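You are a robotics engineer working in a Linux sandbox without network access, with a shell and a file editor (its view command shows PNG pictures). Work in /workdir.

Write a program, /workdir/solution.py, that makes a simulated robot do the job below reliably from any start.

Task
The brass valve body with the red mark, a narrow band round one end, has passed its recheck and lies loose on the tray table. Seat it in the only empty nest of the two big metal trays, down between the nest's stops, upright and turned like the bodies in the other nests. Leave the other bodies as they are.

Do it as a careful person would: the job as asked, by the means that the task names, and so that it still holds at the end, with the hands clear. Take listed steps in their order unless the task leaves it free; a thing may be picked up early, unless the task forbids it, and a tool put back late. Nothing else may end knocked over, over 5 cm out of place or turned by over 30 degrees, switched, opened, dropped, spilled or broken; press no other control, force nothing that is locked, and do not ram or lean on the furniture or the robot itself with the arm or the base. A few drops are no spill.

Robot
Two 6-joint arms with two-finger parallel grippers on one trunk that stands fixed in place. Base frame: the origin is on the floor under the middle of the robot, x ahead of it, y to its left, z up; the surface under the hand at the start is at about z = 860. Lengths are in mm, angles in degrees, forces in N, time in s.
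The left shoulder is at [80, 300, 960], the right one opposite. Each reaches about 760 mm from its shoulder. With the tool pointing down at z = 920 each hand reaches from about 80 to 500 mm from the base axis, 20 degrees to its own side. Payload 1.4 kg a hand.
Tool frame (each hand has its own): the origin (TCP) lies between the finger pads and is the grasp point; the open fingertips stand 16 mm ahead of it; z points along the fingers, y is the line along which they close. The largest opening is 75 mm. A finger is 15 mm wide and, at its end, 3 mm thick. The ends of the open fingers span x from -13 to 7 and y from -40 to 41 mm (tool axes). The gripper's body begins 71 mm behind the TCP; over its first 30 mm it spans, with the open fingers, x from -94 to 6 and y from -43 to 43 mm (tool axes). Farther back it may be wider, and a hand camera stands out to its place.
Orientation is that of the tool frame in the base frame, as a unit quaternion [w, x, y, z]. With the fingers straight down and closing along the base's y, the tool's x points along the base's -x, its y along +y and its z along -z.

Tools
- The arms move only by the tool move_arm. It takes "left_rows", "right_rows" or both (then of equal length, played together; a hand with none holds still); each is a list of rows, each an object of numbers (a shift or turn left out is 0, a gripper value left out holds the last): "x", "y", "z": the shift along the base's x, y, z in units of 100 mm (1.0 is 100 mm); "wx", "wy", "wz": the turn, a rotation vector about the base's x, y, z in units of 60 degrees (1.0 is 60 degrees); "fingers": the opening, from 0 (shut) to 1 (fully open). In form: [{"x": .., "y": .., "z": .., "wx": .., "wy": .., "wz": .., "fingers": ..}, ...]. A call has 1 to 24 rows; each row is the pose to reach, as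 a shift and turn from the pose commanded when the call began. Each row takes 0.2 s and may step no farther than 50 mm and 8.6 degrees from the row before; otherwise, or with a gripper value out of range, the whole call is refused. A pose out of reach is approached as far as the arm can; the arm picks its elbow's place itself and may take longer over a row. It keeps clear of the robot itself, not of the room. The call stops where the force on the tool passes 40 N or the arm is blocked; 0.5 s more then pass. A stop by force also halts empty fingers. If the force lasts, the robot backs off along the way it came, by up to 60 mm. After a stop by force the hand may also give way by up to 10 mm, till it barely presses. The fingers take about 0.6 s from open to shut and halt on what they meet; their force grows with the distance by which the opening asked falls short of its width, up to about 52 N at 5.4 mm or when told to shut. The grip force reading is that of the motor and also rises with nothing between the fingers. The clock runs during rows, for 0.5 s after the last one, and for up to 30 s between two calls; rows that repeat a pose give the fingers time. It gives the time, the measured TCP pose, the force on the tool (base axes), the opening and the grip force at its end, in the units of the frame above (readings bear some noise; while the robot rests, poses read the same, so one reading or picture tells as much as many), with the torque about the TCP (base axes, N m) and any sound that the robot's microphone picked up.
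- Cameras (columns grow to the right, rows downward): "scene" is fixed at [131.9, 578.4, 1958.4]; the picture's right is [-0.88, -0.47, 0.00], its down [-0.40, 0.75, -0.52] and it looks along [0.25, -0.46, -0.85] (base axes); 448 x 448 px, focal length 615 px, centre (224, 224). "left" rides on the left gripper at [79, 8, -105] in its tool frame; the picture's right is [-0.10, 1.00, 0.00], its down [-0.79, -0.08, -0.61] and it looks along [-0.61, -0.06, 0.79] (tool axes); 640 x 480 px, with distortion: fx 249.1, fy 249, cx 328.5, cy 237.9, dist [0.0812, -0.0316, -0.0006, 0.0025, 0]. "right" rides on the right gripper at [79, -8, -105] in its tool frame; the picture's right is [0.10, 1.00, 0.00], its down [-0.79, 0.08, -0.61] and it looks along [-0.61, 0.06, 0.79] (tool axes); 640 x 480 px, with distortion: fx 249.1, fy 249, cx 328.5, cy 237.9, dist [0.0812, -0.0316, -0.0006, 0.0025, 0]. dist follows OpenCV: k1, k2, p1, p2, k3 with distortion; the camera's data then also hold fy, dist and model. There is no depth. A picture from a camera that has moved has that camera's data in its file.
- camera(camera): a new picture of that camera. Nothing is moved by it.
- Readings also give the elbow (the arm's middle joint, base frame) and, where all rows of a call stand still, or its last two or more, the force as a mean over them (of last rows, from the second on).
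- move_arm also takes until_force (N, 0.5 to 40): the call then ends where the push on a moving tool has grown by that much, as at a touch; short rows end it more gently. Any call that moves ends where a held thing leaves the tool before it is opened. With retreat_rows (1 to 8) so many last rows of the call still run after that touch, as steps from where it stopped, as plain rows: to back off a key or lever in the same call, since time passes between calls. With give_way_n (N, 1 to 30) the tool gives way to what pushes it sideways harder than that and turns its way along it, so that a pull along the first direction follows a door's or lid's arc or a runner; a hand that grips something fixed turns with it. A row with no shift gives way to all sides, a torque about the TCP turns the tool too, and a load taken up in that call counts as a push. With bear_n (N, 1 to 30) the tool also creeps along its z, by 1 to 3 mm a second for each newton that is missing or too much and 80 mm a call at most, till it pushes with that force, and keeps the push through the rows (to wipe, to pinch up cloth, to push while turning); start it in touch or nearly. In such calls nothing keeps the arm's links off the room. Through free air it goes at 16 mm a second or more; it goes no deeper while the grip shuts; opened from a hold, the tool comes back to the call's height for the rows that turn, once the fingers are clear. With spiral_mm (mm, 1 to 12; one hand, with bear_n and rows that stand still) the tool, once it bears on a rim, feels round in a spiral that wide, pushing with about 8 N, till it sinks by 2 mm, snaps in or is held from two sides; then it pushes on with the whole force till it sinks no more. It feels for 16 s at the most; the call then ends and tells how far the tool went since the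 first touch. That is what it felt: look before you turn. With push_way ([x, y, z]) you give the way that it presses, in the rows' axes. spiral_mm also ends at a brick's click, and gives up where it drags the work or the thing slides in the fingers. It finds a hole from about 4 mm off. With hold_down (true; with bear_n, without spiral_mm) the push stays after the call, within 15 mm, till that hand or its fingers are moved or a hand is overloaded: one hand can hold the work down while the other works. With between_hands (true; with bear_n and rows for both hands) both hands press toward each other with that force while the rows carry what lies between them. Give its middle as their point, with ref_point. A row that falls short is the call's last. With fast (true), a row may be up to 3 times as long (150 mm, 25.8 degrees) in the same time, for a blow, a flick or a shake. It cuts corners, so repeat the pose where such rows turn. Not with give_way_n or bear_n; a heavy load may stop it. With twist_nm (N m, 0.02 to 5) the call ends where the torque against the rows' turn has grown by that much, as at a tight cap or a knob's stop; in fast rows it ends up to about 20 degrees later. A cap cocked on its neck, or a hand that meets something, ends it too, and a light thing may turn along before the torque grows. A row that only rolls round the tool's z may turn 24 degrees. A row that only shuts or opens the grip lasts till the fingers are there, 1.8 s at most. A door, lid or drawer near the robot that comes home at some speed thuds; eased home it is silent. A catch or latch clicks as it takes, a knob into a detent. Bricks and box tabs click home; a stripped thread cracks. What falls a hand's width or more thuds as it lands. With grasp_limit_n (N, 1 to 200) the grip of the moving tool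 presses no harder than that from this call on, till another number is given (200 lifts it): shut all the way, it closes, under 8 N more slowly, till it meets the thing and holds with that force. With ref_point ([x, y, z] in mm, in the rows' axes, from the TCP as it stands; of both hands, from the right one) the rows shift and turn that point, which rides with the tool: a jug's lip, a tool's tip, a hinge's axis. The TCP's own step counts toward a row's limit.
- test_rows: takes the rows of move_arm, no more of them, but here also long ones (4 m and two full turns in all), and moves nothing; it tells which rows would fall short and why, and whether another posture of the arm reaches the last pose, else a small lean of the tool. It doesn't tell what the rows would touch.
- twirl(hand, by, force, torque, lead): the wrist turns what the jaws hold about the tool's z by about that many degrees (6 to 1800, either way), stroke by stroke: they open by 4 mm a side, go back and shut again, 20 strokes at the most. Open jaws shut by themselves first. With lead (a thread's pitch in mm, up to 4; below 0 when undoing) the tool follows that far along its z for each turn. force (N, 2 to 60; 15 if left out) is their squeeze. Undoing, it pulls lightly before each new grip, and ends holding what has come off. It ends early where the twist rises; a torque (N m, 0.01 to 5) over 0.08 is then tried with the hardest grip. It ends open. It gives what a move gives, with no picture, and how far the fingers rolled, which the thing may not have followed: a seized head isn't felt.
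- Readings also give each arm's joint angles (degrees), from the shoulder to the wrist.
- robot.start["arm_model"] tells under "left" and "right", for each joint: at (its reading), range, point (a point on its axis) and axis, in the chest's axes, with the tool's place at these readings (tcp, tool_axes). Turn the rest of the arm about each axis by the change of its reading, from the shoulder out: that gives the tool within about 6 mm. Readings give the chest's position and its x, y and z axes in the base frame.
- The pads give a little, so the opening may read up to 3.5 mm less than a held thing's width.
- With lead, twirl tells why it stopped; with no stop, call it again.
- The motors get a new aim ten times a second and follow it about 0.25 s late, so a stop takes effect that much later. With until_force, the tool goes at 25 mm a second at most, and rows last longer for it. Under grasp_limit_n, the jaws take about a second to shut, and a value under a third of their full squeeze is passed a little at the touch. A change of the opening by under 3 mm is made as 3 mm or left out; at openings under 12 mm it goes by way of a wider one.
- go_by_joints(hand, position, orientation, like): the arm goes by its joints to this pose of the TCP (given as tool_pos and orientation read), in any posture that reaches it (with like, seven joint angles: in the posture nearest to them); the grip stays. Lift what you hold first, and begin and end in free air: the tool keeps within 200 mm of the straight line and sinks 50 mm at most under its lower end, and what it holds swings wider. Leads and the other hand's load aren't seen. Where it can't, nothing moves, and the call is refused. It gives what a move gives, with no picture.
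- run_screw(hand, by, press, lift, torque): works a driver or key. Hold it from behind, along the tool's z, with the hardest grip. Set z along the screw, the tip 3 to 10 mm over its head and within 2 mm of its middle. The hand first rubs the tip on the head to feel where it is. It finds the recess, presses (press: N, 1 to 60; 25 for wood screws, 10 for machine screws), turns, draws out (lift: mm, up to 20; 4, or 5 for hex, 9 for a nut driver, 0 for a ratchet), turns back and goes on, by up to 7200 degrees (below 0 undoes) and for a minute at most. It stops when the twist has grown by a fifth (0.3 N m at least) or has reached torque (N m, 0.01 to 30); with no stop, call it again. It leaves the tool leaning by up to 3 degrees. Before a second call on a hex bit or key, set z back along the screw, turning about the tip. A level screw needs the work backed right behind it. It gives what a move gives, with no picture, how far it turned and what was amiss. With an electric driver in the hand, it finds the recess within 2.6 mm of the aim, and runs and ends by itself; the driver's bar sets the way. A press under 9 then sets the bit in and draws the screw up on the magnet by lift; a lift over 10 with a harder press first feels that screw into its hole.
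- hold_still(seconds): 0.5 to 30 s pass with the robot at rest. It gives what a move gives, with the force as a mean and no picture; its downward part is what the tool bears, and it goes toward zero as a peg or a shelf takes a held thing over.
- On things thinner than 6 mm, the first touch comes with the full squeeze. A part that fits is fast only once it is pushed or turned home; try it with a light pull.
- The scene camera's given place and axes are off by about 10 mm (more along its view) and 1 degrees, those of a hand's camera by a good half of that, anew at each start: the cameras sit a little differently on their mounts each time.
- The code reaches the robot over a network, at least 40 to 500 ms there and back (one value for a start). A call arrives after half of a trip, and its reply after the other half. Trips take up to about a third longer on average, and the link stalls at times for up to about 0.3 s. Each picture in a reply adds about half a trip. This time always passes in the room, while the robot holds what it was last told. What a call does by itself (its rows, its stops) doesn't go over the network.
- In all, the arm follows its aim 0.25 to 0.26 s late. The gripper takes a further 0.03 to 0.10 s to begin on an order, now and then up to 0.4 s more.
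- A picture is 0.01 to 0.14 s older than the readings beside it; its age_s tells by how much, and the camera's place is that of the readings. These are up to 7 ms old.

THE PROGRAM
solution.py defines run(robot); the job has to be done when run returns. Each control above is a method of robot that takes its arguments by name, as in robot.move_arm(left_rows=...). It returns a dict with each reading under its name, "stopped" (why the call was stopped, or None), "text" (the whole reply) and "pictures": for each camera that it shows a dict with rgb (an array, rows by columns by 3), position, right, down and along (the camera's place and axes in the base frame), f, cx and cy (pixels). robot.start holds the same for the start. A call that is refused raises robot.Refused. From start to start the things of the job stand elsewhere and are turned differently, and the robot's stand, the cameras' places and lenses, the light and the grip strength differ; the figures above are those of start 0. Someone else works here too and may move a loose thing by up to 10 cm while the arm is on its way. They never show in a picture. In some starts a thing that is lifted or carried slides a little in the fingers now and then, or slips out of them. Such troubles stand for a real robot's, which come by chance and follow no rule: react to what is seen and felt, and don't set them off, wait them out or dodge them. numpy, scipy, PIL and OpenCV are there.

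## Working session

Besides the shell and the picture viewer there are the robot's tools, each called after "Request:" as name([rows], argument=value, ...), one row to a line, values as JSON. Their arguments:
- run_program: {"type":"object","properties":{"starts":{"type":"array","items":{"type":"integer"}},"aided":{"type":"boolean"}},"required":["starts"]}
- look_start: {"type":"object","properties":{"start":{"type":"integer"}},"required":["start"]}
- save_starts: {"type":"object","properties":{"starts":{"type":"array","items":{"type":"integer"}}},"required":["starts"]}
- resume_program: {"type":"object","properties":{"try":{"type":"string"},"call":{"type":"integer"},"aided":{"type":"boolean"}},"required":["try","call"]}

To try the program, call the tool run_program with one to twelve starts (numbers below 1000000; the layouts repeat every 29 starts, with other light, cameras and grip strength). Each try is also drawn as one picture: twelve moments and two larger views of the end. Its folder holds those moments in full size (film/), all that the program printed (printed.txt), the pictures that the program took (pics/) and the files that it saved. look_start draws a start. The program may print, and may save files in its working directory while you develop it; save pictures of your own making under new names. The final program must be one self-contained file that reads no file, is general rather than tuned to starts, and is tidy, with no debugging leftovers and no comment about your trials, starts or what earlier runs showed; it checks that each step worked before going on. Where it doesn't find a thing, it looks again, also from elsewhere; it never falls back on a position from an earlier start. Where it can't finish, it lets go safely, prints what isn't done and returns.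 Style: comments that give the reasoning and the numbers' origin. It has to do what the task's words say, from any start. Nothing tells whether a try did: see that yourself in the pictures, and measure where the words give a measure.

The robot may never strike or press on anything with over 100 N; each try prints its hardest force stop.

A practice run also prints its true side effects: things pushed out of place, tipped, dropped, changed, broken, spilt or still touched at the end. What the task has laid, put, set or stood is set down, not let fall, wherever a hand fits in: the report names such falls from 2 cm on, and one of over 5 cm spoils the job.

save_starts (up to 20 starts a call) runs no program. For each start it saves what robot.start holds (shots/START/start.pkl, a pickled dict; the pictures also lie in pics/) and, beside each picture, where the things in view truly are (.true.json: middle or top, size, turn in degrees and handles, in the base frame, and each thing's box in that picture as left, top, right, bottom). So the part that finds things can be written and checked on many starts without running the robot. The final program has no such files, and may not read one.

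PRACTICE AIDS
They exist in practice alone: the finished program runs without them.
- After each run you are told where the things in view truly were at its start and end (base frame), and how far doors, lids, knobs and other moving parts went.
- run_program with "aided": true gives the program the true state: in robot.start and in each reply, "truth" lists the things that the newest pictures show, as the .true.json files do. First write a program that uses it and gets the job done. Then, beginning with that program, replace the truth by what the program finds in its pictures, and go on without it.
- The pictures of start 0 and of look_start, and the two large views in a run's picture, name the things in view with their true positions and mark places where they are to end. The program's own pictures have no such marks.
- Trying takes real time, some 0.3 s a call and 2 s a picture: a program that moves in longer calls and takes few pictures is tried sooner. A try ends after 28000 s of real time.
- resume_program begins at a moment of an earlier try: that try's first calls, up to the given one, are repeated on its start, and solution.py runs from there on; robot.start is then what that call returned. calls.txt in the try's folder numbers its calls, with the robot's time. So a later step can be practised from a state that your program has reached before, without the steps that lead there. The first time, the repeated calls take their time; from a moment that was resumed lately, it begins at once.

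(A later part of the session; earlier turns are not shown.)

```bash
cd /workdir; sed -n 1,300p src/c_job.py
```

```text
# ---------------------------------------------------------------- planning

CARRY = 22.0   # the body travels this low over the table, so that it stays upright if it slips
HOVER = 18.0   # and this low over the tray, 10 mm above the stops
GATE = 110.0   # it comes to the tray from this far in front of the first row
CLEAR = 145.0  # and is put aside this far in front of it, with room to roll 55 mm toward the tray
PORT = np.array([0, 0, 42.0])
# A body that has fallen over lies on its run and its port, and looks much like a standing one
# with port and branch swapped.  This is its pose in the frame of that look-alike.
FALLEN = upright([0, 0, 0], 180) @ turned_about(HUB, [-82, 0, 0])
# A push on its branch rolls it back.  It tips over by itself once the fingertips, 35 mm above
# the table, are 28 mm past the run.  These are their start, over the lying port, and their end.
ROLL = np.array([(0, -24, 37), (0, 50, 32)])
FINGERTIP_Z = 2 * TUBE_Z + 6  # in a grip, the fingers stay 6 mm above the tubes
LEANS = np.array([25, 35, 42, 48, 52, 56, 60, 65, 70])
TURNS = np.arange(0, 360, 10)
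# A body set down tipped by up to 10 degrees drops level by itself; that gives the hand more reach.
TIPS = np.array([0, 3, -3, 6, -6, 8, 10, -10])
# The hand's lowest parts besides the fingers (tool frame): its camera, a cube of 25 mm, and its body.
UNDERSIDE = np.array([(79, -8, -105), (79, 8, -105), (-8, -35, -85), (-8, 35, -85), (-15, 0, -200)])
UNDERSIDE_RADIUS = 14.0

# One pick and set-down: the grip's turn against the body and its lean; spot is None for the nest.
Step = namedtuple("Step", "arm turn lean spot")


def grip(turn, lean):
    """The tool's pose, in the body's frame, that takes the upright port.

    The fingers' lowest corner is at (5, 16) in the tool's x, z.  A hand that leans far holds the
    port a little ahead of its grasp point, for reach.
    """
    turn, lean = np.broadcast_arrays(turn, lean)
    height = FINGERTIP_Z + 5 * np.sin(np.radians(lean)) + 16 * np.cos(np.radians(lean))
    back = np.clip(0.4 * (lean - 45), 0, 6)
    return upright([0, 0, 0], turn) @ leaning(np.stack([-back, 0 * back, height], -1), 0, lean)


def lowest(T):
    """The height of the lowest point of a body at T."""
    ends = apply(T, [(38, 0, TUBE_Z), (-38, 0, TUBE_Z), (0, -38, TUBE_Z), PORT])
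    return (ends[..., 2] - [TUBE_Z, TUBE_Z, TUBE_Z, 14]).min(-1)


def tipped(turn, tip):
    """A body's pose when it rests on z = 0, tipped about the jaws of a grip with that turn."""
    T = pose(euler("ZYZ", turn, -tip, -turn), [0, 0, 0])
    T[..., 2, 3] = -lowest(T)
    return T


def has_fallen(T):
    return tilt_of(T) > 55


def levelled(T):
    """That pose with its tilt taken out about the part that points up, where the fingers hold."""
    T = T @ inv(FALLEN) if has_fallen(T) else T
    return upright(apply(T, PORT) - PORT, yaw_of(T))


def raised(T, mm):
    return shift(z=mm) @ T


def front_of(nest, sites):
    """The frame of the row of nests nearest to the robot, with y toward the robot."""
    side = np.sign(inv(nest)[1, 3])
    row = max([0] + [side * PITCH[1] * j for _, j in sites])
    return levelled(nest) @ upright([0, side * row, 0], 90 - 90 * side)


def effort(arm, T, front):
    """The cost of working at tool poses T: joints near their ends, or the hand near table or tray."""
    X = apply(T, UNDERSIDE)
    out = apply(inv(front), X)[..., 1] - UNDERSIDE_RADIUS
    ground = np.select([out < 20, out < TRAY_MARGIN], [TRAY_Z + BODY_TOP, TRAY_Z], TABLE_Z)
    room = (X[..., 2] - UNDERSIDE_RADIUS - ground).min(-1)
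    return (np.maximum(arm.strain(T), arm.strain(raised(T, CARRY)))
            + np.where(room > 5, (np.maximum(25 - room, 0) / 20) ** 2, np.inf))


def plan(arms, body, nest, sites):
    """The first step of the cheapest chain of picks and set-downs that ends in the nest.

    A grip fixes the hand's azimuth against the body, so only few grips serve the nest.  The
    others bring the body to a spot on the table, in front of the tray, with another yaw.
    Each step costs 1 and the effort at its two ends; the first of arms is preferred.
    """
    front = front_of(nest, sites)
    columns = apply(inv(front) @ nest, [(*PITCH * site, 0) for site in [(0, 0), *sites]])[:, 0]
    spots = apply(front, [(x, y, TABLE_Z - TRAY_Z) for y in (150, 200, 240)
                          for x in np.linspace(columns.min(), columns.max(), 5)])
    places, yaw = np.vstack([body[:3, 3], spots]), yaw_of(body)
    grips = grip(TURNS, LEANS[:, None])
    # Axes: arm, lean, the grip's turn, then place and the body's yaw where they apply.
    at_places = upright(places, yaw) @ grips[:, :, None]
    by_azimuth = np.array([effort(arm, at_places, front) for arm in arms]) + LEANS[:, None, None] / 200
    count = np.arange(len(TURNS))
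    there = by_azimuth[:, :, (count[:, None] + count) % len(TURNS)].swapaxes(-1, -2)
    at_nest = nest @ tipped(TURNS[:, None], TIPS) @ grips[:, :, None]
    seat = np.array([(effort(arm, at_nest, front) + (TIPS / 10) ** 2).min(-1) for arm in arms])
    rest = seat
    for _ in range(3):
        from_spot = (1 + there + rest[..., None, None]).min((0, 1, 2))[1:]
        via = (there[..., 1:, :] + from_spot).reshape(seat.shape + (-1,))
        rest = np.minimum(seat, via.min(-1))
    total = there[..., 0, 0] + rest + 0.5 * np.arange(len(arms))[:, None, None]
    best = np.unravel_index(total.argmin(), total.shape)
    if np.isinf(total[best]):
        raise Stuck("no grip brings the body from where it lies to the nest")
    spot, turned = divmod(via[best].argmin(), len(TURNS))
    return Step(arms[best[0]], TURNS[best[2]], LEANS[best[1]],
                None if seat[best] <= rest[best] else upright(spots[spot], yaw + TURNS[turned]))


def plan_fallen(arms, body, front):
    """The easiest attitude for taking a fallen body aside or, where it has room, for rolling it."""
    ends = ROLL * [0, 1, 0] * has_room(body, front)
    poses = body @ pose(np.eye(3), ends)[:, None, None] @ grip(TURNS, LEANS[:, None])
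    total = np.array([effort(arm, poses, front).max(0) + LEANS[:, None] / 100 + 0.5 * rank
                      for rank, arm in enumerate(arms)])
    arm, lean, turn = np.unravel_index(total.argmin(), total.shape)
    if np.isinf(total.min()):
        raise Stuck("it has fallen over out of reach")
    return Step(arms[arm], TURNS[turn], LEANS[lean], body)


def has_room(body, front):
    return (inv(front) @ body)[1, 3] > CLEAR - 25


def viewpoint(arm, point, azimuth=None, away=0):
    """A pose from which the hand camera sees a point about 20 degrees clear of the fingers."""
    if azimuth is None:
        azimuth = np.degrees(np.arctan2(*(point - arm.base[:3, 3])[1::-1]))
    lean, extra, aside = (a.ravel() for a in np.meshgrid(
        [30, 40, 50], [0, 30, 60, 100, 150], [0, 15, -15, 30, -30, 60, -60]))
    back, heading = 20 + 2.5 * (lean - 30) + away + extra, np.radians(azimuth + aside)
    poses = leaning(point + np.c_[-back * np.cos(heading), -back * np.sin(heading), 110 + 0 * back],
                    azimuth + aside, lean)
    cost = arm.strain(poses) + (lean - 30) / 30 + extra / 60 + abs(aside) / 30
    return poses[cost.argmin()] if np.isfinite(cost.min()) else None


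# ---------------------------------------------------------------- the job

BODY = Thing(MARKED_BODY, np.eye(4))
WEIGHT = 2.6        # the body's, in N
GRIPPED = (17, 36)  # openings that tell of the port (28 mm) or the branch (22 mm) between the fingers
# Right fits meet half or more of the edges that should show, wrong ones about a fifth.
FAIR_SUPPORT = 0.3
# Support and overlap together: 1.3 and more for a right fit, up to 1.2 for a look-alike.
FAIR_SCORE, SURE_SCORE = 1.1, 1.45


def trace_body(view, T, others, spread):
    """Fit the body near T (in the camera); gives its pose and a score, which is 0 for a misfit."""
    stay = fit_edges(view, T, [BODY], others, (4, 3, 2, 2), np.divide(spread, 2))
    moved = fit_edges(view, fit_mask(view, T, [BODY], others, spread), [BODY], others, (5, 3, 2, 2))
    # Against the brass of the tray the wider search can stray, so it has to do clearly better.
    fit = moved if moved.support > stay.support + 0.07 else stay
    band = band_share(view, fit.pose, others)
    if fit.support < FAIR_SUPPORT or (band is not None and band < 0.05):
        return fit.pose, 0.0
    return fit.pose, fit.support + overlap(view, fit.pose, BODY, others)


def trace_held(view, T, jaws, others):
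    """Fit the held body, which may have turned by some 10 degrees about its port or the jaws' line."""
    things, spread = [Thing(MARKED_BODY + [SEAM], np.eye(4))], (6, 6, 6, 6, 6, 8)
    starts = [T] + [T @ turned_about(PORT, 10 * (np.sin(a) * jaws + [0, 0, np.cos(a)]))
                    for a in np.arange(6) * np.pi / 3]
    starts.append(fit_mask(view, T, things, others, (4, 4, 4, 5, 5, 6)))
    fits = [fit_edges(view, start, things, others, (6, 4, 3, 2), spread) for start in starts]
    best = max(fits, key=lambda fit: fit.support + 0.04 * (fit is fits[0]))
    return fit_edges(view, best.pose, things, others, (3, 2, 2), spread)


def ways_to_lie(standing):
    """Guesses for a body that seems to stand at these poses: it may have fallen, or lean on something."""
    yield from standing
    yield from (T @ FALLEN for T in standing)
    for T in standing[:2]:
        for rotvec in ((20, 0, 0), (-20, 0, 0), (0, 15, 0), (0, -15, 0)):
            yield T @ turned_about(BODY_MIDDLE, rotvec)


def trace_tray(view, T, sites, others, spread):
    """Fit the empty nest and its neighbours near T (in the camera)."""
    things, centres = tray_model(sites), PITCH * [(0, 0), *sites]

    def on_tray(X):
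        return norm(X[:, None, :2] - centres, axis=2).min(1) < 50

    # From afar the brass leads to the nest; from among the bodies, only the stops do.
    fits = [fit_edges(view, fit_mask(view, T, things, others, spread, on_tray), things, others, (5, 3, 2, 2))]
    fits += [fit_edges(view, start, things, others, (3, 3, 2, 2), (6, 6, 6, 2, 2, 2))
             for start in stop_shifts(view, T, things, others)]
    return max(fits, key=lambda fit: fit.support + 0.3 * fit.steel)


def is_seated(body, nest):
    """Level, on the nest's floor and within its 5 mm of play: so down between the stops."""
    T = inv(nest) @ body
    return (abs(T[:3, 3]) < [5.5, 5.5, 3.5]).all() and tilt_of(T) < 6 and abs(yaw_of(T)) < 8


class Job:
    def __init__(self, robot):
        self.robot = robot
        self.arms = [Arm(robot, side) for side in ("left", "right")]
        self.arm = None        # the arm at work; the other one is parked
        self.nest_seen = {}    # each arm's latest sighting of the nest
        self.sites = []        # the filled nests round it
        self.body = None       # where the body was last seen or left
        self.held = None       # its pose in the tool frame, while it is held

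    # ---- moving

    def park(self, arm):
        """Up, then aside: out of the other arm's way and out of the scene camera's view of the table."""
        side = np.sign(arm.base[1, 3])
        self.rise(arm)
        arm.move(leaning([300, 380 * side, TABLE_Z + 130], 18 * side, 15), step=40)

    def rise(self, arm):
        """Draw the empty hand up and back, to pass above the bodies."""
        tool = arm.tool()
        lift = TRAY_Z + BODY_TOP + 40 - tool[2, 3]
        if lift > 10:
            azimuth, _, lean = attitude(tool)
            arm.move(pose(np.eye(3), euler("Z", azimuth) @ [-lift * lean / 70, 0, lift]) @ tool, step=15)

    def use(self, arm):
        if self.arm not in (None, arm):
            self.park(self.arm)
        self.arm = arm

    def go_look(self, arm, point, azimuth=None, away=0):
        """Take a picture of a point with that arm; None if it cannot get a view."""
        target = viewpoint(arm, point, azimuth, away)
        if target is None:
            return None
        self.use(arm)
        self.rise(arm)
        arm.move(target, step=40)
        return arm.look()

    def arms_for(self, point):
        """The arms, the nearer one first; the one at work stays first unless it is much farther."""
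        return sorted(self.arms, key=lambda arm: norm(arm.base[:3, 3] - point) - 150 * (arm is self.arm))

    def scene(self):
        """A new picture from the scene camera, with the arms out of the way."""
        self.use(None)
        return View(self.robot.camera(camera="scene")["pictures"]["scene"])

    # ---- the nest

    def nest(self):
        """The nest as the arm at work has seen it, or else as the other one has."""
        arm = self.arm if self.arm in self.nest_seen else next(iter(self.nest_seen))
        return arm.seen(self.nest_seen[arm])

    def front(self):
        return front_of(self.nest(), self.sites)

    def tray_in(self, view):
        return placed(inv(view.pose) @ self.nest(), tray_model(self.sites))

    def note_nest(self, T):
        self.nest_seen[self.arm] = self.arm.calibrate(T, TRAY_Z, doubt=0.4)

    def survey(self, arm, guess, sites):
        """Look at a supposed nest from close by; true if its stops are there and nothing is in it."""
        looked = self.go_look(arm, guess[:3, 3], away=70)
        if looked is None:
            return False
        view, hand = looked
        # Scene camera and arm may disagree by half a nest's pitch, so start from several places.
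        fits = [trace_tray(view, inv(view.pose) @ guess @ shift(x, y), sites, hand, (15, 15, 10, 2.5, 2.5, 3))
                for x, y in ((0, 0), (35, 0), (-35, 0), (0, 30), (0, -30))]
        best = max(fits, key=lambda fit: fit.support + fit.steel)
        if best.support < FAIR_SUPPORT or best.steel < 0.6 or not floor_is_bare(view, view.pose @ best.pose):
            return False
        self.sites = filled_sites(view, view.pose @ best.pose)
        self.note_nest(fit_edges(view, best.pose, tray_model(self.sites), hand, (2, 2)).pose)
        return True

    def overviews(self):
        """Pictures to search in: by turns the scene camera's, and a hand's from high over the table."""
        for x, y in ((480, 150), (480, -150), (350, 120), (350, -120), (480, 350), (480, -350)):
            yield self.scene()
            self.use(self.arms_for([x, y, 0])[0])
            self.arm.move(leaning([x, y, TABLE_Z + 230], 0, 35), step=40)
            yield self.arm.look()[0]
```

```bash
cd /workdir; sed -n 300,600p src/c_job.py
```

```text
    def find_nest(self):
        for view in self.overviews():
            for guess in nest_candidates(view):
                if self.survey(self.arms_for(guess[:3, 3])[0], guess, filled_sites(view, guess)):
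                    return
        raise Stuck("no empty nest was found")

    # ---- the loose body

    def free_places(self, middle, reach):
        """Points round middle where a loose body could stand: on the table, or on the tray by the nest."""
        span = np.arange(-reach, reach + 1, 5.0)
        X = np.stack(np.meshgrid(span + middle[0], span + middle[1], TABLE_Z), -1).reshape(-1, 3)
        X = X[apply(inv(self.front()), X)[:, 1] < TABLE_MARGIN]
        on_tray = apply(inv(self.front()), X)[:, 1] < TRAY_MARGIN
        X[on_tray, 2] = TRAY_Z
        return X[~on_tray | (self.near_nest(X, 80) & self.near_nest(middle, 130) & ~self.is_taken(X))]

    def near_nest(self, X, mm):
        return norm(apply(inv(self.nest()), X)[..., :2], axis=-1) < mm

    def is_taken(self, X):
        """Whether points lie at one of the bodies that must be left alone."""
        return norm(apply(inv(self.nest()), X)[..., None, :2] - PITCH * self.sites, axis=-1).min(-1) < 35

    def leads(self):
        """Points where the body may be, likeliest first."""
        if self.body is not None:
            yield self.body[:3, 3]
        for view in self.overviews():
            places = self.free_places([450, 0, 0], 400)
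            for _ in range(2):
                for guess in body_candidates(view, view.pose, places, 1):
                    yield guess[:3, 3]
                    places = places[norm(places - guess[:3, 3], axis=1) > 70]
        yield self.nest()[:3, 3]

    def spot_body(self, arm, point, azimuth=None, away=0, guesses=()):
        """Look at a point; gives the pose, in the camera, of the marked body round there, or None."""
        looked = self.go_look(arm, point, azimuth, away)
        if looked is None:
            return None
        view, hand = looked
        others = hand + self.tray_in(view)
        best, best_score = None, FAIR_SCORE
        standing = body_candidates(view, view.pose, self.free_places(point, 150), 4)
        for guess in [*guesses, *ways_to_lie(standing)]:
            T, score = trace_body(view, inv(view.pose) @ guess, others, (10, 10, 10, 3, 3, 10))
            if score > best_score and not self.is_taken((view.pose @ T)[:3, 3]):
                best, best_score = T, score
            if best_score > SURE_SCORE:
                break
        return best

    def note_body(self, T):
        """The pose of a body seen at T in the camera; one that lies on the table calibrates the arm."""
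        arm = self.arm
        body = arm.camera() @ T
        if tilt_of(body) > 10 or (inv(self.front()) @ body)[1, 3] < TRAY_MARGIN + 30:
            return body
        return levelled(arm.seen(arm.calibrate(T, TABLE_Z, doubt=1.2)))

    def plan(self, body):
        arms = self.arms_for(body[:3, 3])
        if has_fallen(body):
            return plan_fallen(arms, levelled(body), self.front())
        return plan(arms, levelled(body), levelled(self.nest()), self.sites)

    def find_body(self):
        """Find the body; gives the next step, once the arm for that step has seen it from close by."""
        for point in self.leads():
            for _ in range(4):
                # From well back, the picture also takes in a body that was moved by 100 mm.
                T = self.spot_body(self.arms_for(point)[0], point, away=90)
                if T is None:
                    break
                body = self.note_body(T)
                point, step = body[:3, 3], self.plan(body)
                if step.spot is None and step.arm not in self.nest_seen:
                    if not self.survey(step.arm, self.nest(), self.sites):
                        raise Stuck("the other arm cannot see the nest")
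                T = self.spot_body(step.arm, point, yaw_of(levelled(body)) + step.turn, guesses=[body])
                if T is not None and near(self.arm.camera() @ T, body, 45, 30):
                    self.body = self.note_body(T)
                    step = self.plan(self.body)
                    if step.arm is self.arm and (step.spot is not None or self.arm in self.nest_seen):
                        return step
        raise Stuck("it was not found on the table")

    # ---- holding

    def check_body(self):
        """Get a closer fix on the body from a new picture; false if it is no longer there."""
        view, hand = self.arm.look()
        T, score = trace_body(view, inv(view.pose) @ self.body, hand + self.tray_in(view), (4, 4, 4, 2, 2, 4))
        if not score or not near(view.pose @ T, self.body, 15, 12):
            return False
        self.body = self.note_body(T)
        return True

    def approach(self, step):
        """Bring the open fingers round the part that points up; false if the body is no longer there."""
        # On a fallen body they must also clear the port, which lies 8 mm higher than the tubes.
        hold = raised(grip(step.turn, step.lean), 8 * has_fallen(self.body))
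        for height in (30, 0, 0, 0):
            self.arm.settle(raised(levelled(self.body) @ hold, height), step=15 if height else 8)
            if not self.check_body():
                return False
            if near(self.arm.tool(), levelled(self.body) @ hold, 3, 3):
                break
        return True

    def roll_upright(self, step):
        """Push a fallen body's branch with the shut fingers, so that it rolls over its run and stands."""
        arm, attitude_only = self.arm, grip(step.turn, step.lean)
        tip = apply(attitude_only, [5, 0, 16])
        start, end = (levelled(self.body) @ shift(*point - tip) @ attitude_only for point in ROLL)
        arm.move(raised(start, 25), step=10)
        arm.set_fingers(0)
        arm.settle(start, step=8, mm=1.5)
        arm.move(end, step=8, free=False)
        self.rise(arm)
        arm.set_fingers(1)

    def pick(self):
        """Shut the fingers and lift the body."""
        arm = self.arm
        # Closing draws it to the middle between the fingers.
        self.held = inv(arm.tool()) @ self.body
        self.held[1, 3] -= apply(inv(arm.tool()) @ levelled(self.body), PORT)[1]
        arm.set_fingers(0)
        arm.bear(WEIGHT)
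        self.carry(raised(arm.tool(), CARRY), step=8)
        self.check_hold()

    def grips(self):
        return GRIPPED[0] < self.arm.opening < GRIPPED[1]

    def carry(self, target, step=20, mm=3.0):
        self.arm.settle(target, step, mm)
        if not self.grips():
            raise Halted("the body is not between the fingers")

    def check_hold(self, with_nest=False):
        """Measure how the body sits in the fingers now and, if asked, where the nest is."""
        arm = self.arm
        view, hand = arm.look()
        T, support, _ = trace_held(view, inv(arm.mount) @ self.held, self.held[1, :3], hand + self.tray_in(view))
        if support < FAIR_SUPPORT:
            raise Halted("the body is not seen in the fingers")
        self.held = arm.mount @ T
        if with_nest:
            fit = trace_tray(view, inv(view.pose) @ self.nest(), self.sites, hand + placed(T, [BODY]),
                             (6, 6, 4, 1.5, 1.5, 2))
            if fit.support < FAIR_SUPPORT:
                raise Halted("the nest is not seen")
            self.note_nest(fit.pose)

    def resting_pose(self, place):
        """The tool's pose that rests the held body on a place, tipped no more than the arm needs."""
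        turn = attitude(inv(self.held))[0]
        poses = place @ tipped(turn, TIPS) @ inv(self.held)
        cost = effort(self.arm, poses, self.front()) + (TIPS / 10) ** 2
        return poses[cost.argmin()] if np.isfinite(cost.min()) else None

    def touch_down(self, target):
        """Lower the body, and hand its weight over to what it stands on.

        Going too deep would bend the soft wrist and slide the body, so the last steps are short.
        """
        for height in (10, 6, 3):
            if self.arm.tool()[2, 3] > target[2, 3] + height + 2:
                self.arm.move(raised(target, height), step=6)
        for _ in range(2):
            if self.arm.tool()[2, 3] > target[2, 3] + 1:
                self.arm.move(raised(target, -1), step=6, free=False)
        self.arm.bear(-0.5)

    def release(self):
        """Open the fingers and draw them clear."""
        arm = self.arm
        body = arm.tool() @ self.held
        self.body = upright([*body[:2, 3], self.level_at(body)], yaw_of(body))
        arm.bear(0.0)
        arm.set_fingers(1)
        self.held = None
        self.rise(arm)

    def level_at(self, T):
        return TRAY_Z if (inv(self.front()) @ T)[1, 3] < TRAY_MARGIN else TABLE_Z

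    def outside(self, tool, distance):
        """That tool pose, drawn straight out till the held body is so far in front of the first row."""
        front = self.front()
        short = distance - (inv(front) @ tool @ self.held)[1, 3]
        return pose(np.eye(3), front[:3, 1] * max(short, 0)) @ tool

    def set_down(self, spot=None):
        """Put the held body on the table: at spot, or else as it is held, clear of the tray."""
        self.carry(self.outside(self.arm.tool(), CLEAR if spot is None else GATE))
        target = None if spot is None else self.resting_pose(spot)
        if target is None:
            target = raised(self.arm.tool(), TABLE_Z - lowest(self.arm.tool() @ self.held))
        self.carry(raised(target, CARRY))
        self.touch_down(target)
        self.release()

    def seat(self):
        """Lower the held body into the nest and let go; where that fails, set it on the table."""
        arm, target = self.arm, self.resting_pose(self.nest())
        if target is None:
            return self.set_down()
        self.carry(self.outside(raised(target, HOVER), GATE))
        self.check_hold(with_nest=True)
        for _ in range(8):
            target = self.resting_pose(self.nest())
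            if target is None:
                break
            miss = offset(raised(target, HOVER) @ self.held, arm.tool() @ self.held)
            if norm(miss[:2]) < 2.2 and abs(miss[2]) < 8 and norm(miss[3:]) < 3:
                self.touch_down(target)
                self.check_hold(with_nest=True)
                T = inv(self.nest()) @ arm.tool() @ self.held
                if lowest(T) < 3.5 and norm(T[:2, 3]) < 4 and abs(yaw_of(T)) < 6:
                    return self.release()
                arm.bear(WEIGHT)
                arm.move(raised(arm.tool(), 10), step=8)
            self.carry(raised(target, HOVER), step=15, mm=2)
            self.check_hold(with_nest=True)
        return self.set_down()

    def empty_hand(self):
        """After a halt: set down what is still held, or open fingers that have lost it."""
        if self.held is not None and self.grips():
            self.set_down()
        elif self.held is not None:
            self.release()
        elif self.arm is not None and self.arm.opening < FULL_OPENING - 5:
            self.rise(self.arm)
            self.arm.set_fingers(1)

    def sits_in_nest(self):
        """Whether the body was left at the nest, and a new picture shows it seated."""
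        if self.body is None or not self.near_nest(self.body[:3, 3], 30):
            return False
        view, hand = self.go_look(self.arm, self.nest()[:3, 3])
        nest, body = inv(view.pose) @ self.nest(), inv(view.pose) @ self.body
        tray = trace_tray(view, nest, self.sites, hand + placed(body, [BODY]), (6, 6, 4, 1.5, 1.5, 2))
        T, score = trace_body(view, tray.pose, hand + placed(tray.pose, tray_model(self.sites)), (4, 4, 4, 3, 3, 5))
        return tray.support > FAIR_SUPPORT and score > 0 and is_seated(T, tray.pose)

    def take_step(self):
        """Find the body, and bring it one step nearer to being seated."""
        step = self.find_body()
        if not self.approach(step):
            return
        if not has_fallen(self.body):
            self.pick()
            if step.spot is None:
                self.seat()
            else:
                self.set_down(step.spot)
        elif has_room(step.spot, self.front()):
            self.roll_upright(step)
        else:
            self.pick()
            self.set_down()

    def do(self):
        for arm in self.arms:
            self.park(arm)
        self.find_nest()
        for _ in range(30):
            try:
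                self.empty_hand()
                if self.sits_in_nest():
                    return
                self.take_step()
            except Halted as halt:
                print("Starting over:", halt)
        raise Stuck("it would not go into the nest")

    def finish(self):
        """Leave the hands empty and clear."""
        self.empty_hand()
        self.use(None)


def run(robot):
    job = Job(robot)
    try:
        job.do()
        print("The marked body is seated in the nest.")
    except (Stuck, Halted, robot.Refused) as trouble:
        print("Not done: the marked body is not seated;", trouble)
    try:
        job.finish()
    except (Halted, robot.Refused) as trouble:
        print("Not done: the hands are not clear;", trouble)
```

```bash
cd /workdir; cat dev/wrap.py dev/drop.py dev/build.sh dev/ov.py dev/lib.py
```

```text
# ======== development wrapper (not part of the final program)
import pickle as _pk, time as _tm, traceback as _tb
np.set_printoptions(precision=1, suppress=True, linewidth=200)
_LOG, _OUT = [], []
def _p(*a):
    _OUT.append(' '.join(str(x) for x in a))
def _tb_(t):
    b = [a for a in t or [] if a['name'].startswith('red')]
    return (b[0]['centre'], b[0]['yaw'], b[0]['tilt']) if b else None
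class _Rob:
    def __init__(s, r):
        s.r, s.start, s.Refused, s.n = r, r.start, r.Refused, 0
    def camera(s, camera):
        x = s.r.camera(camera=camera); s.n += 1
        _LOG.append(('pic', camera, x['pictures'][camera], x.get('truth')))
        _p('#pic', len(_LOG) - 1, 'call', s.n, camera, _tb_(x.get('truth')))
        return x
    def move_arm(s, **k):
        x = s.r.move_arm(**k); s.n += 1
        if x['stopped']: _p('STOPPED', x['stopped'])
        for kk in x:
            if 'reach' in kk or 'sound' in kk or 'heard' in kk: _p('TEXT', kk, x[kk])
        s.last = {k: v for k, v in x.items() if k not in ('truth', 'pictures')}
        return x
def _wrap(obj, name, after):
    f = getattr(obj, name) if obj else globals()[name]
    def g(*a, **k):
        r = f(*a, **k); after(r, *a, **k); return r
    setattr(obj, name, g) if obj else globals().__setitem__(name, g)
def _mv(r, arm, target, step=25, free=True):
    e = arm.tool()[:3, 3] - target[:3, 3]
    _LOG.append(('move', arm.side, target, arm.q, arm.command, arm.drift, arm.bias, free, arm.opening, arm.robot.last))
    _p('  move', arm.side[0], target[:3, 3], attitude(target)[[0, 2]], 'err', e, round(norm(offset(target, arm.tool())[3:]), 1), 'q', arm.q.round(0), 'drift', arm.drift, 'w', arm.opening, 'F', arm.robot.last[arm.side + '_ft_force'], '' if free else 'press')
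_wrap(Arm, 'move', _mv)
_wrap(Arm, 'set_fingers', lambda r, arm, s: _p('  fingers', s, arm.opening, arm.robot.last[arm.side + '_grasp_force'], arm.tool()[:3, 3]))
_wrap(Arm, 'calibrate', lambda r, arm, T, level, doubt: _p('  calib', arm.bias, 'mount', offset(arm.given_mount, arm.mount), 'seen', arm.seen(r)[:3, 3], round(yaw_of(arm.seen(r)), 1), 'tilt', round(tilt_of(arm.seen(r)), 1)))
def _npic(): return max(i for i, e in enumerate(_LOG) if e[0] == 'pic')
def _tbody(r, view, T, others, spread):
    _LOG.append(('body', _npic(), view.pose, T, r[0], [(('hand', o.parts[0].planes) if np.isinf(o.radius) else len(o.parts), o.pose) for o in others], spread))
    f = fit_edges(view, r[0], [BODY], others, (2,))
    _p('  body', len(_LOG) - 1, 'score', round(r[1], 2), 'sup', round(f.support, 2), 'band', (lambda b: b if b is None else round(b, 2))(band_share(view, r[0], others)), 'moved', offset(T, r[0]), 'at', (view.pose @ r[0])[:3, 3], round(yaw_of(view.pose @ r[0]), 1), 'tilt', round(tilt_of(view.pose @ r[0])))
_wrap(None, 'trace_body', _tbody)
def _theld(r, view, T, jaws, others):
    _LOG.append(('body', _npic(), view.pose, T, r.pose, [(('hand', o.parts[0].planes) if np.isinf(o.radius) else len(o.parts), o.pose) for o in others], (4,4,4,5,5,6)))
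    _p('  held', len(_LOG) - 1, 'sup', round(r.support, 2), 'moved', offset(T, r.pose))
_wrap(None, 'trace_held', _theld)
_wrap(None, 'plan_fallen', lambda r, arms, body, front: _p('PLAN fallen', body[:3, 3], round(yaw_of(body)), r.arm.side, 'turn', r.turn, 'lean', r.lean, 'front', (inv(front) @ body)[1, 3].round()))
def _ttray(r, view, T, sites, others, spread):
    _LOG.append(('tray', _npic(), view.pose, T, r.pose, [(('hand', o.parts[0].planes) if np.isinf(o.radius) else len(o.parts), o.pose) for o in others], spread, sites))
    _p('  tray', len(_LOG) - 1, 'sup', round(r.support, 2), 'steel', round(r.steel, 2), 'moved', offset(T, r.pose), 'sites', len(sites))
_wrap(None, 'trace_tray', _ttray)
_wrap(None, 'plan', lambda r, arms, body, *a: _p('PLAN body', body[:3, 3], round(yaw_of(body)), r.arm.side, 'turn', r.turn, 'lean', r.lean, 'nest' if r.spot is None else (r.spot[:3, 3], round(yaw_of(r.spot)))))
_wrap(Job, 'check_hold', lambda r, job, with_nest=False: _p('  HOLD', inv(job.held)[:3, 3], attitude(inv(job.held)), 'in nest', offset(job.nest(), job.arm.tool() @ job.held) if with_nest else ''))
_wrap(None, 'is_seated', lambda r, b, n: _p('SEATED', r, offset(n, b)))
_run = run
def run(robot):
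    t = _tm.time()
    try:
        _run(_Rob(robot))
    except Exception:
        _p(_tb.format_exc()); print(_tb.format_exc()[-600:])
    open('trace.txt', 'w').write('\n'.join(_OUT) + '\n')
    _pk.dump(_LOG, open('log.pkl', 'wb'))
    print('picks', sum(l.startswith('  fingers 0') for l in _OUT), 'pics', sum(l.startswith('#pic') for l in _OUT), [l for l in _OUT if l.startswith('SEATED')])
_wrap(Arm, 'bear', lambda r, arm, load: _p('  bear', load, arm.tool()[:3, 3], attitude(arm.tool())))

# ======== development only: let go of the body once on the way in, to practise the recovery
import os as _os, re as _re, json as _js
_seat, _dropped = Job.seat, []
def _seat_drop(self):
    target = self.resting_pose(self.nest())
    if _dropped or target is None: return _seat(self)
    _dropped.append(1)
    f = '/workdir/dev/drops.json'
    rng = np.random.default_rng(int(np.asarray(self.robot.start['pictures']['scene']['rgb']).sum()))
    Y, dx = rng.choice(DROPS), rng.uniform(-1, 1) * DX
    self.carry(self.outside(raised(target, HOVER), GATE)); self.check_hold(with_nest=True)
    target = self.resting_pose(self.nest())
    self.carry(pose(np.eye(3), self.front()[:3, 0] * dx) @ self.outside(raised(target, HOVER), Y))
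    print('DROP', Y, round(dx)); _p('DROP', Y, dx)
    self.arm.set_fingers(1)
    raise Halted('test drop')
Job.seat = _seat_drop
#!/bin/sh
cd /workdir; cat src/a_vision.py src/b_arm.py src/c_job.py > solution.py
[ "$1" = final ] || cat dev/wrap.py >> solution.py
python3 -m py_compile solution.py
# overlays of logged fits: python3 dev/ov.py run idx...   (scale via env S)
exec(open('/workdir/dev/lib.py').read())
def others_of(spec):
    out=[]
    for k,p in spec:
        if isinstance(k,tuple):
            op=2*(abs(k[1][np.argmax(k[1][:,1]),3])+2); out.append(hand_model(op)._replace(pose=p))
        else: out.append(Thing({3:STOPS,len(FULL_NEST):FULL_NEST,len(MARKED_BODY):MARKED_BODY}[k],p))
    return out
def load(run): return pickle.load(open(glob.glob(f'/workdir/runs/{run}*/log.pkl')[0],'rb'))
def entry(L,i):
    e=L[i]; pic=L[e[1]][2]; v=View(pic); v.pose=e[2]
    return pic,v,e[3],e[4],others_of(e[5]),([BODY] if e[0]=='body' else tray_model(e[7])),e[6]
if __name__=='__main__' and len(sys.argv)>2:
    L=load(sys.argv[1]); ims=[]; S=float(os.environ.get('S',1))
    for i in map(int,sys.argv[2:]):
        if L[i][0]=='pic': ims.append(cv2.resize(L[i][2]['rgb'][::-1,::-1,::-1] if L[i][1]!='scene' else L[i][2]['rgb'][...,::-1],None,fx=S,fy=S)); continue
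        pic,v,T0,T,oth,things,_=entry(L,i)
        im=overlay(pic['rgb'],v,T,things,oth,S)[::-1,::-1]
        if S>1.4:
            c=(v.size-v.project(apply(T,BODY_MIDDLE)))*S; x,y=np.clip(c-[350,250],0,v.size*S-[700,500]).astype(int); im=im[y:y+500,x:x+700]
        ims.append(im)
    mont(ims,2 if len(ims)<=4 else 3,'/workdir/dev/a.png')
import sys,pickle,json,time,glob
sys.path[:0]=['/workdir/dev']
exec(open('/workdir/src/a_vision.py').read()+open('/workdir/src/b_arm.py').read())
import os
if os.path.exists('/workdir/src/c_job.py'): exec(open('/workdir/src/c_job.py').read())
from mont import mont
np.set_printoptions(precision=1,suppress=True,linewidth=170)
def true_body(t):
    b=[a for a in t if a['name'].startswith('red')]
    return upright([*b[0]['centre'][:2],b[0]['foot_top_z'][0]],b[0]['yaw'])@shift(y=12.5) if b else None
def true_nest(t):
    n=[a for a in t if a['name'].startswith('empty')]
    return upright(n[0]['top'],n[0]['yaw'])@shift(y=7.8) if n else None
def overlay(rgb,view,T,things,others,scale=2,col=(0,255,0)):
    im=cv2.resize(np.ascontiguousarray(rgb[...,::-1]),None,fx=scale,fy=scale,interpolation=cv2.INTER_CUBIC) if rgb.shape[1]<=640 else rgb
    X,uv,n,k=visible_edges(view,T,things,others)
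    for u in ((uv+.5)*scale).astype(int): im[u[1],u[0]]=col
    return im
```

```bash
cd /workdir; grep -n "DROP\|#pic\|PLAN\|STOP\|TEXT" runs/015_start17/trace.txt | head -50; S=1.3 python3 dev/ov.py 015_start17 69 73 93
```

```text
5:#pic 4 call 5 scene ([445.0, 12.0, 885.0], -81.0, 0)
7:#pic 6 call 7 left ([445.0, 12.0, 885.0], -81.0, 0)
15:#pic 13 call 9 scene ([445.0, 12.0, 885.0], -81.0, 0)
17:#pic 15 call 11 left ([445.0, 12.0, 885.0], -81.0, 0)
20:PLAN body [454.7  14.6 859.8] -80 left turn 10 lean 25 (array([426.5,  78.6, 860.2]), 20)
22:#pic 18 call 13 left ([445.0, 12.0, 885.0], -81.0, 0)
25:PLAN body [448.4  15.4 859.6] -80 left turn 0 lean 25 (array([474.7,  80.9, 860.9]), 30)
27:#pic 21 call 15 left ([402.0, 66.0, 885.0], -82.0, 0)
31:#pic 25 call 18 left ([402.0, 66.0, 885.0], -82.0, 0)
35:PLAN body [407.3  69.4 860.2] -81 left turn 0 lean 25 (array([474.2,  80.9, 860.9]), 29)
37:#pic 29 call 20 left ([402.0, 66.0, 885.0], -82.0, 0)
40:PLAN body [404.4  69.7 859.6] -81 left turn 0 lean 25 (array([473.9,  80.6, 861.1]), 29)
42:#pic 32 call 22 left ([402.0, 66.0, 885.0], -82.0, 0)
46:#pic 35 call 24 left ([402.0, 66.0, 885.0], -82.0, 0)
52:#pic 38 call 28 left ([402.0, 66.0, 907.0], -82.0, 0)
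66:#pic 48 call 41 left ([485.0, 67.0, 885.0], 28.0, 0)
69:PLAN body [474.5  81.8 860.1] 29 left turn 240 lean 52 nest
71:#pic 51 call 43 left ([485.0, 67.0, 885.0], 28.0, 0)
74:PLAN body [469.3  81.1 859.6] 28 left turn 240 lean 52 nest
76:#pic 54 call 45 left ([485.0, 67.0, 885.0], 28.0, 0)
80:#pic 57 call 47 left ([485.0, 67.0, 885.0], 28.0, 0)
86:#pic 60 call 51 left ([486.0, 67.0, 906.0], 28.0, 0)
90:#pic 63 call 53 left ([539.0, 10.0, 921.0], 89.0, 1)
96:DROP 30 -3.5131799525505736
102:#pic 69 call 60 left ([555.0, 7.0, 895.0], 90.0, 121)
106:#pic 73 call 62 left ([555.0, 7.0, 895.0], 90.0, 121)
124:#pic 91 call 64 scene ([555.0, 7.0, 895.0], 90.0, 121)
126:#pic 93 call 66 left ([555.0, 7.0, 895.0], 90.0, 121)
144:#pic 111 call 68 left ([555.0, 7.0, 895.0], 90.0, 121)
146:#pic 113 call 70 left ([555.0, 7.0, 895.0], 90.0, 121)
164:#pic 131 call 72 scene ([555.0, 7.0, 895.0], 90.0, 121)
166:#pic 133 call 74 left ([555.0, 7.0, 895.0], 90.0, 121)
184:#pic 151 call 76 left ([555.0, 7.0, 895.0], 90.0, 121)
186:#pic 153 call 78 left ([555.0, 7.0, 895.0], 90.0, 121)
204:#pic 171 call 80 scene ([555.0, 7.0, 895.0], 90.0, 121)
206:#pic 173 call 82 left ([555.0, 7.0, 895.0], 90.0, 121)
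224:#pic 191 call 84 left ([555.0, 7.0, 895.0], 90.0, 121)
226:#pic 193 call 86 left ([555.0, 7.0, 895.0], 90.0, 121)
244:#pic 211 call 88 left ([555.0, 7.0, 895.0], 90.0, 121)
262:#pic 229 call 90 scene ([555.0, 7.0, 895.0], 90.0, 121)
264:#pic 231 call 92 left ([555.0, 7.0, 895.0], 90.0, 121)
282:#pic 249 call 94 left ([555.0, 7.0, 895.0], 90.0, 121)
284:#pic 251 call 96 left ([555.0, 7.0, 895.0], 90.0, 121)
302:#pic 269 call 98 scene ([555.0, 7.0, 895.0], 90.0, 121)
304:#pic 271 call 100 left ([555.0, 7.0, 895.0], 90.0, 121)
322:#pic 289 call 102 left ([555.0, 7.0, 895.0], 90.0, 121)
324:#pic 291 call 104 left ([555.0, 7.0, 895.0], 90.0, 121)
342:#pic 309 call 106 left ([555.0, 7.0, 895.0], 90.0, 121)
360:#pic 327 call 108 scene ([555.0, 7.0, 895.0], 90.0, 121)
362:#pic 329 call 110 left ([555.0, 7.0, 895.0], 90.0, 121)
```

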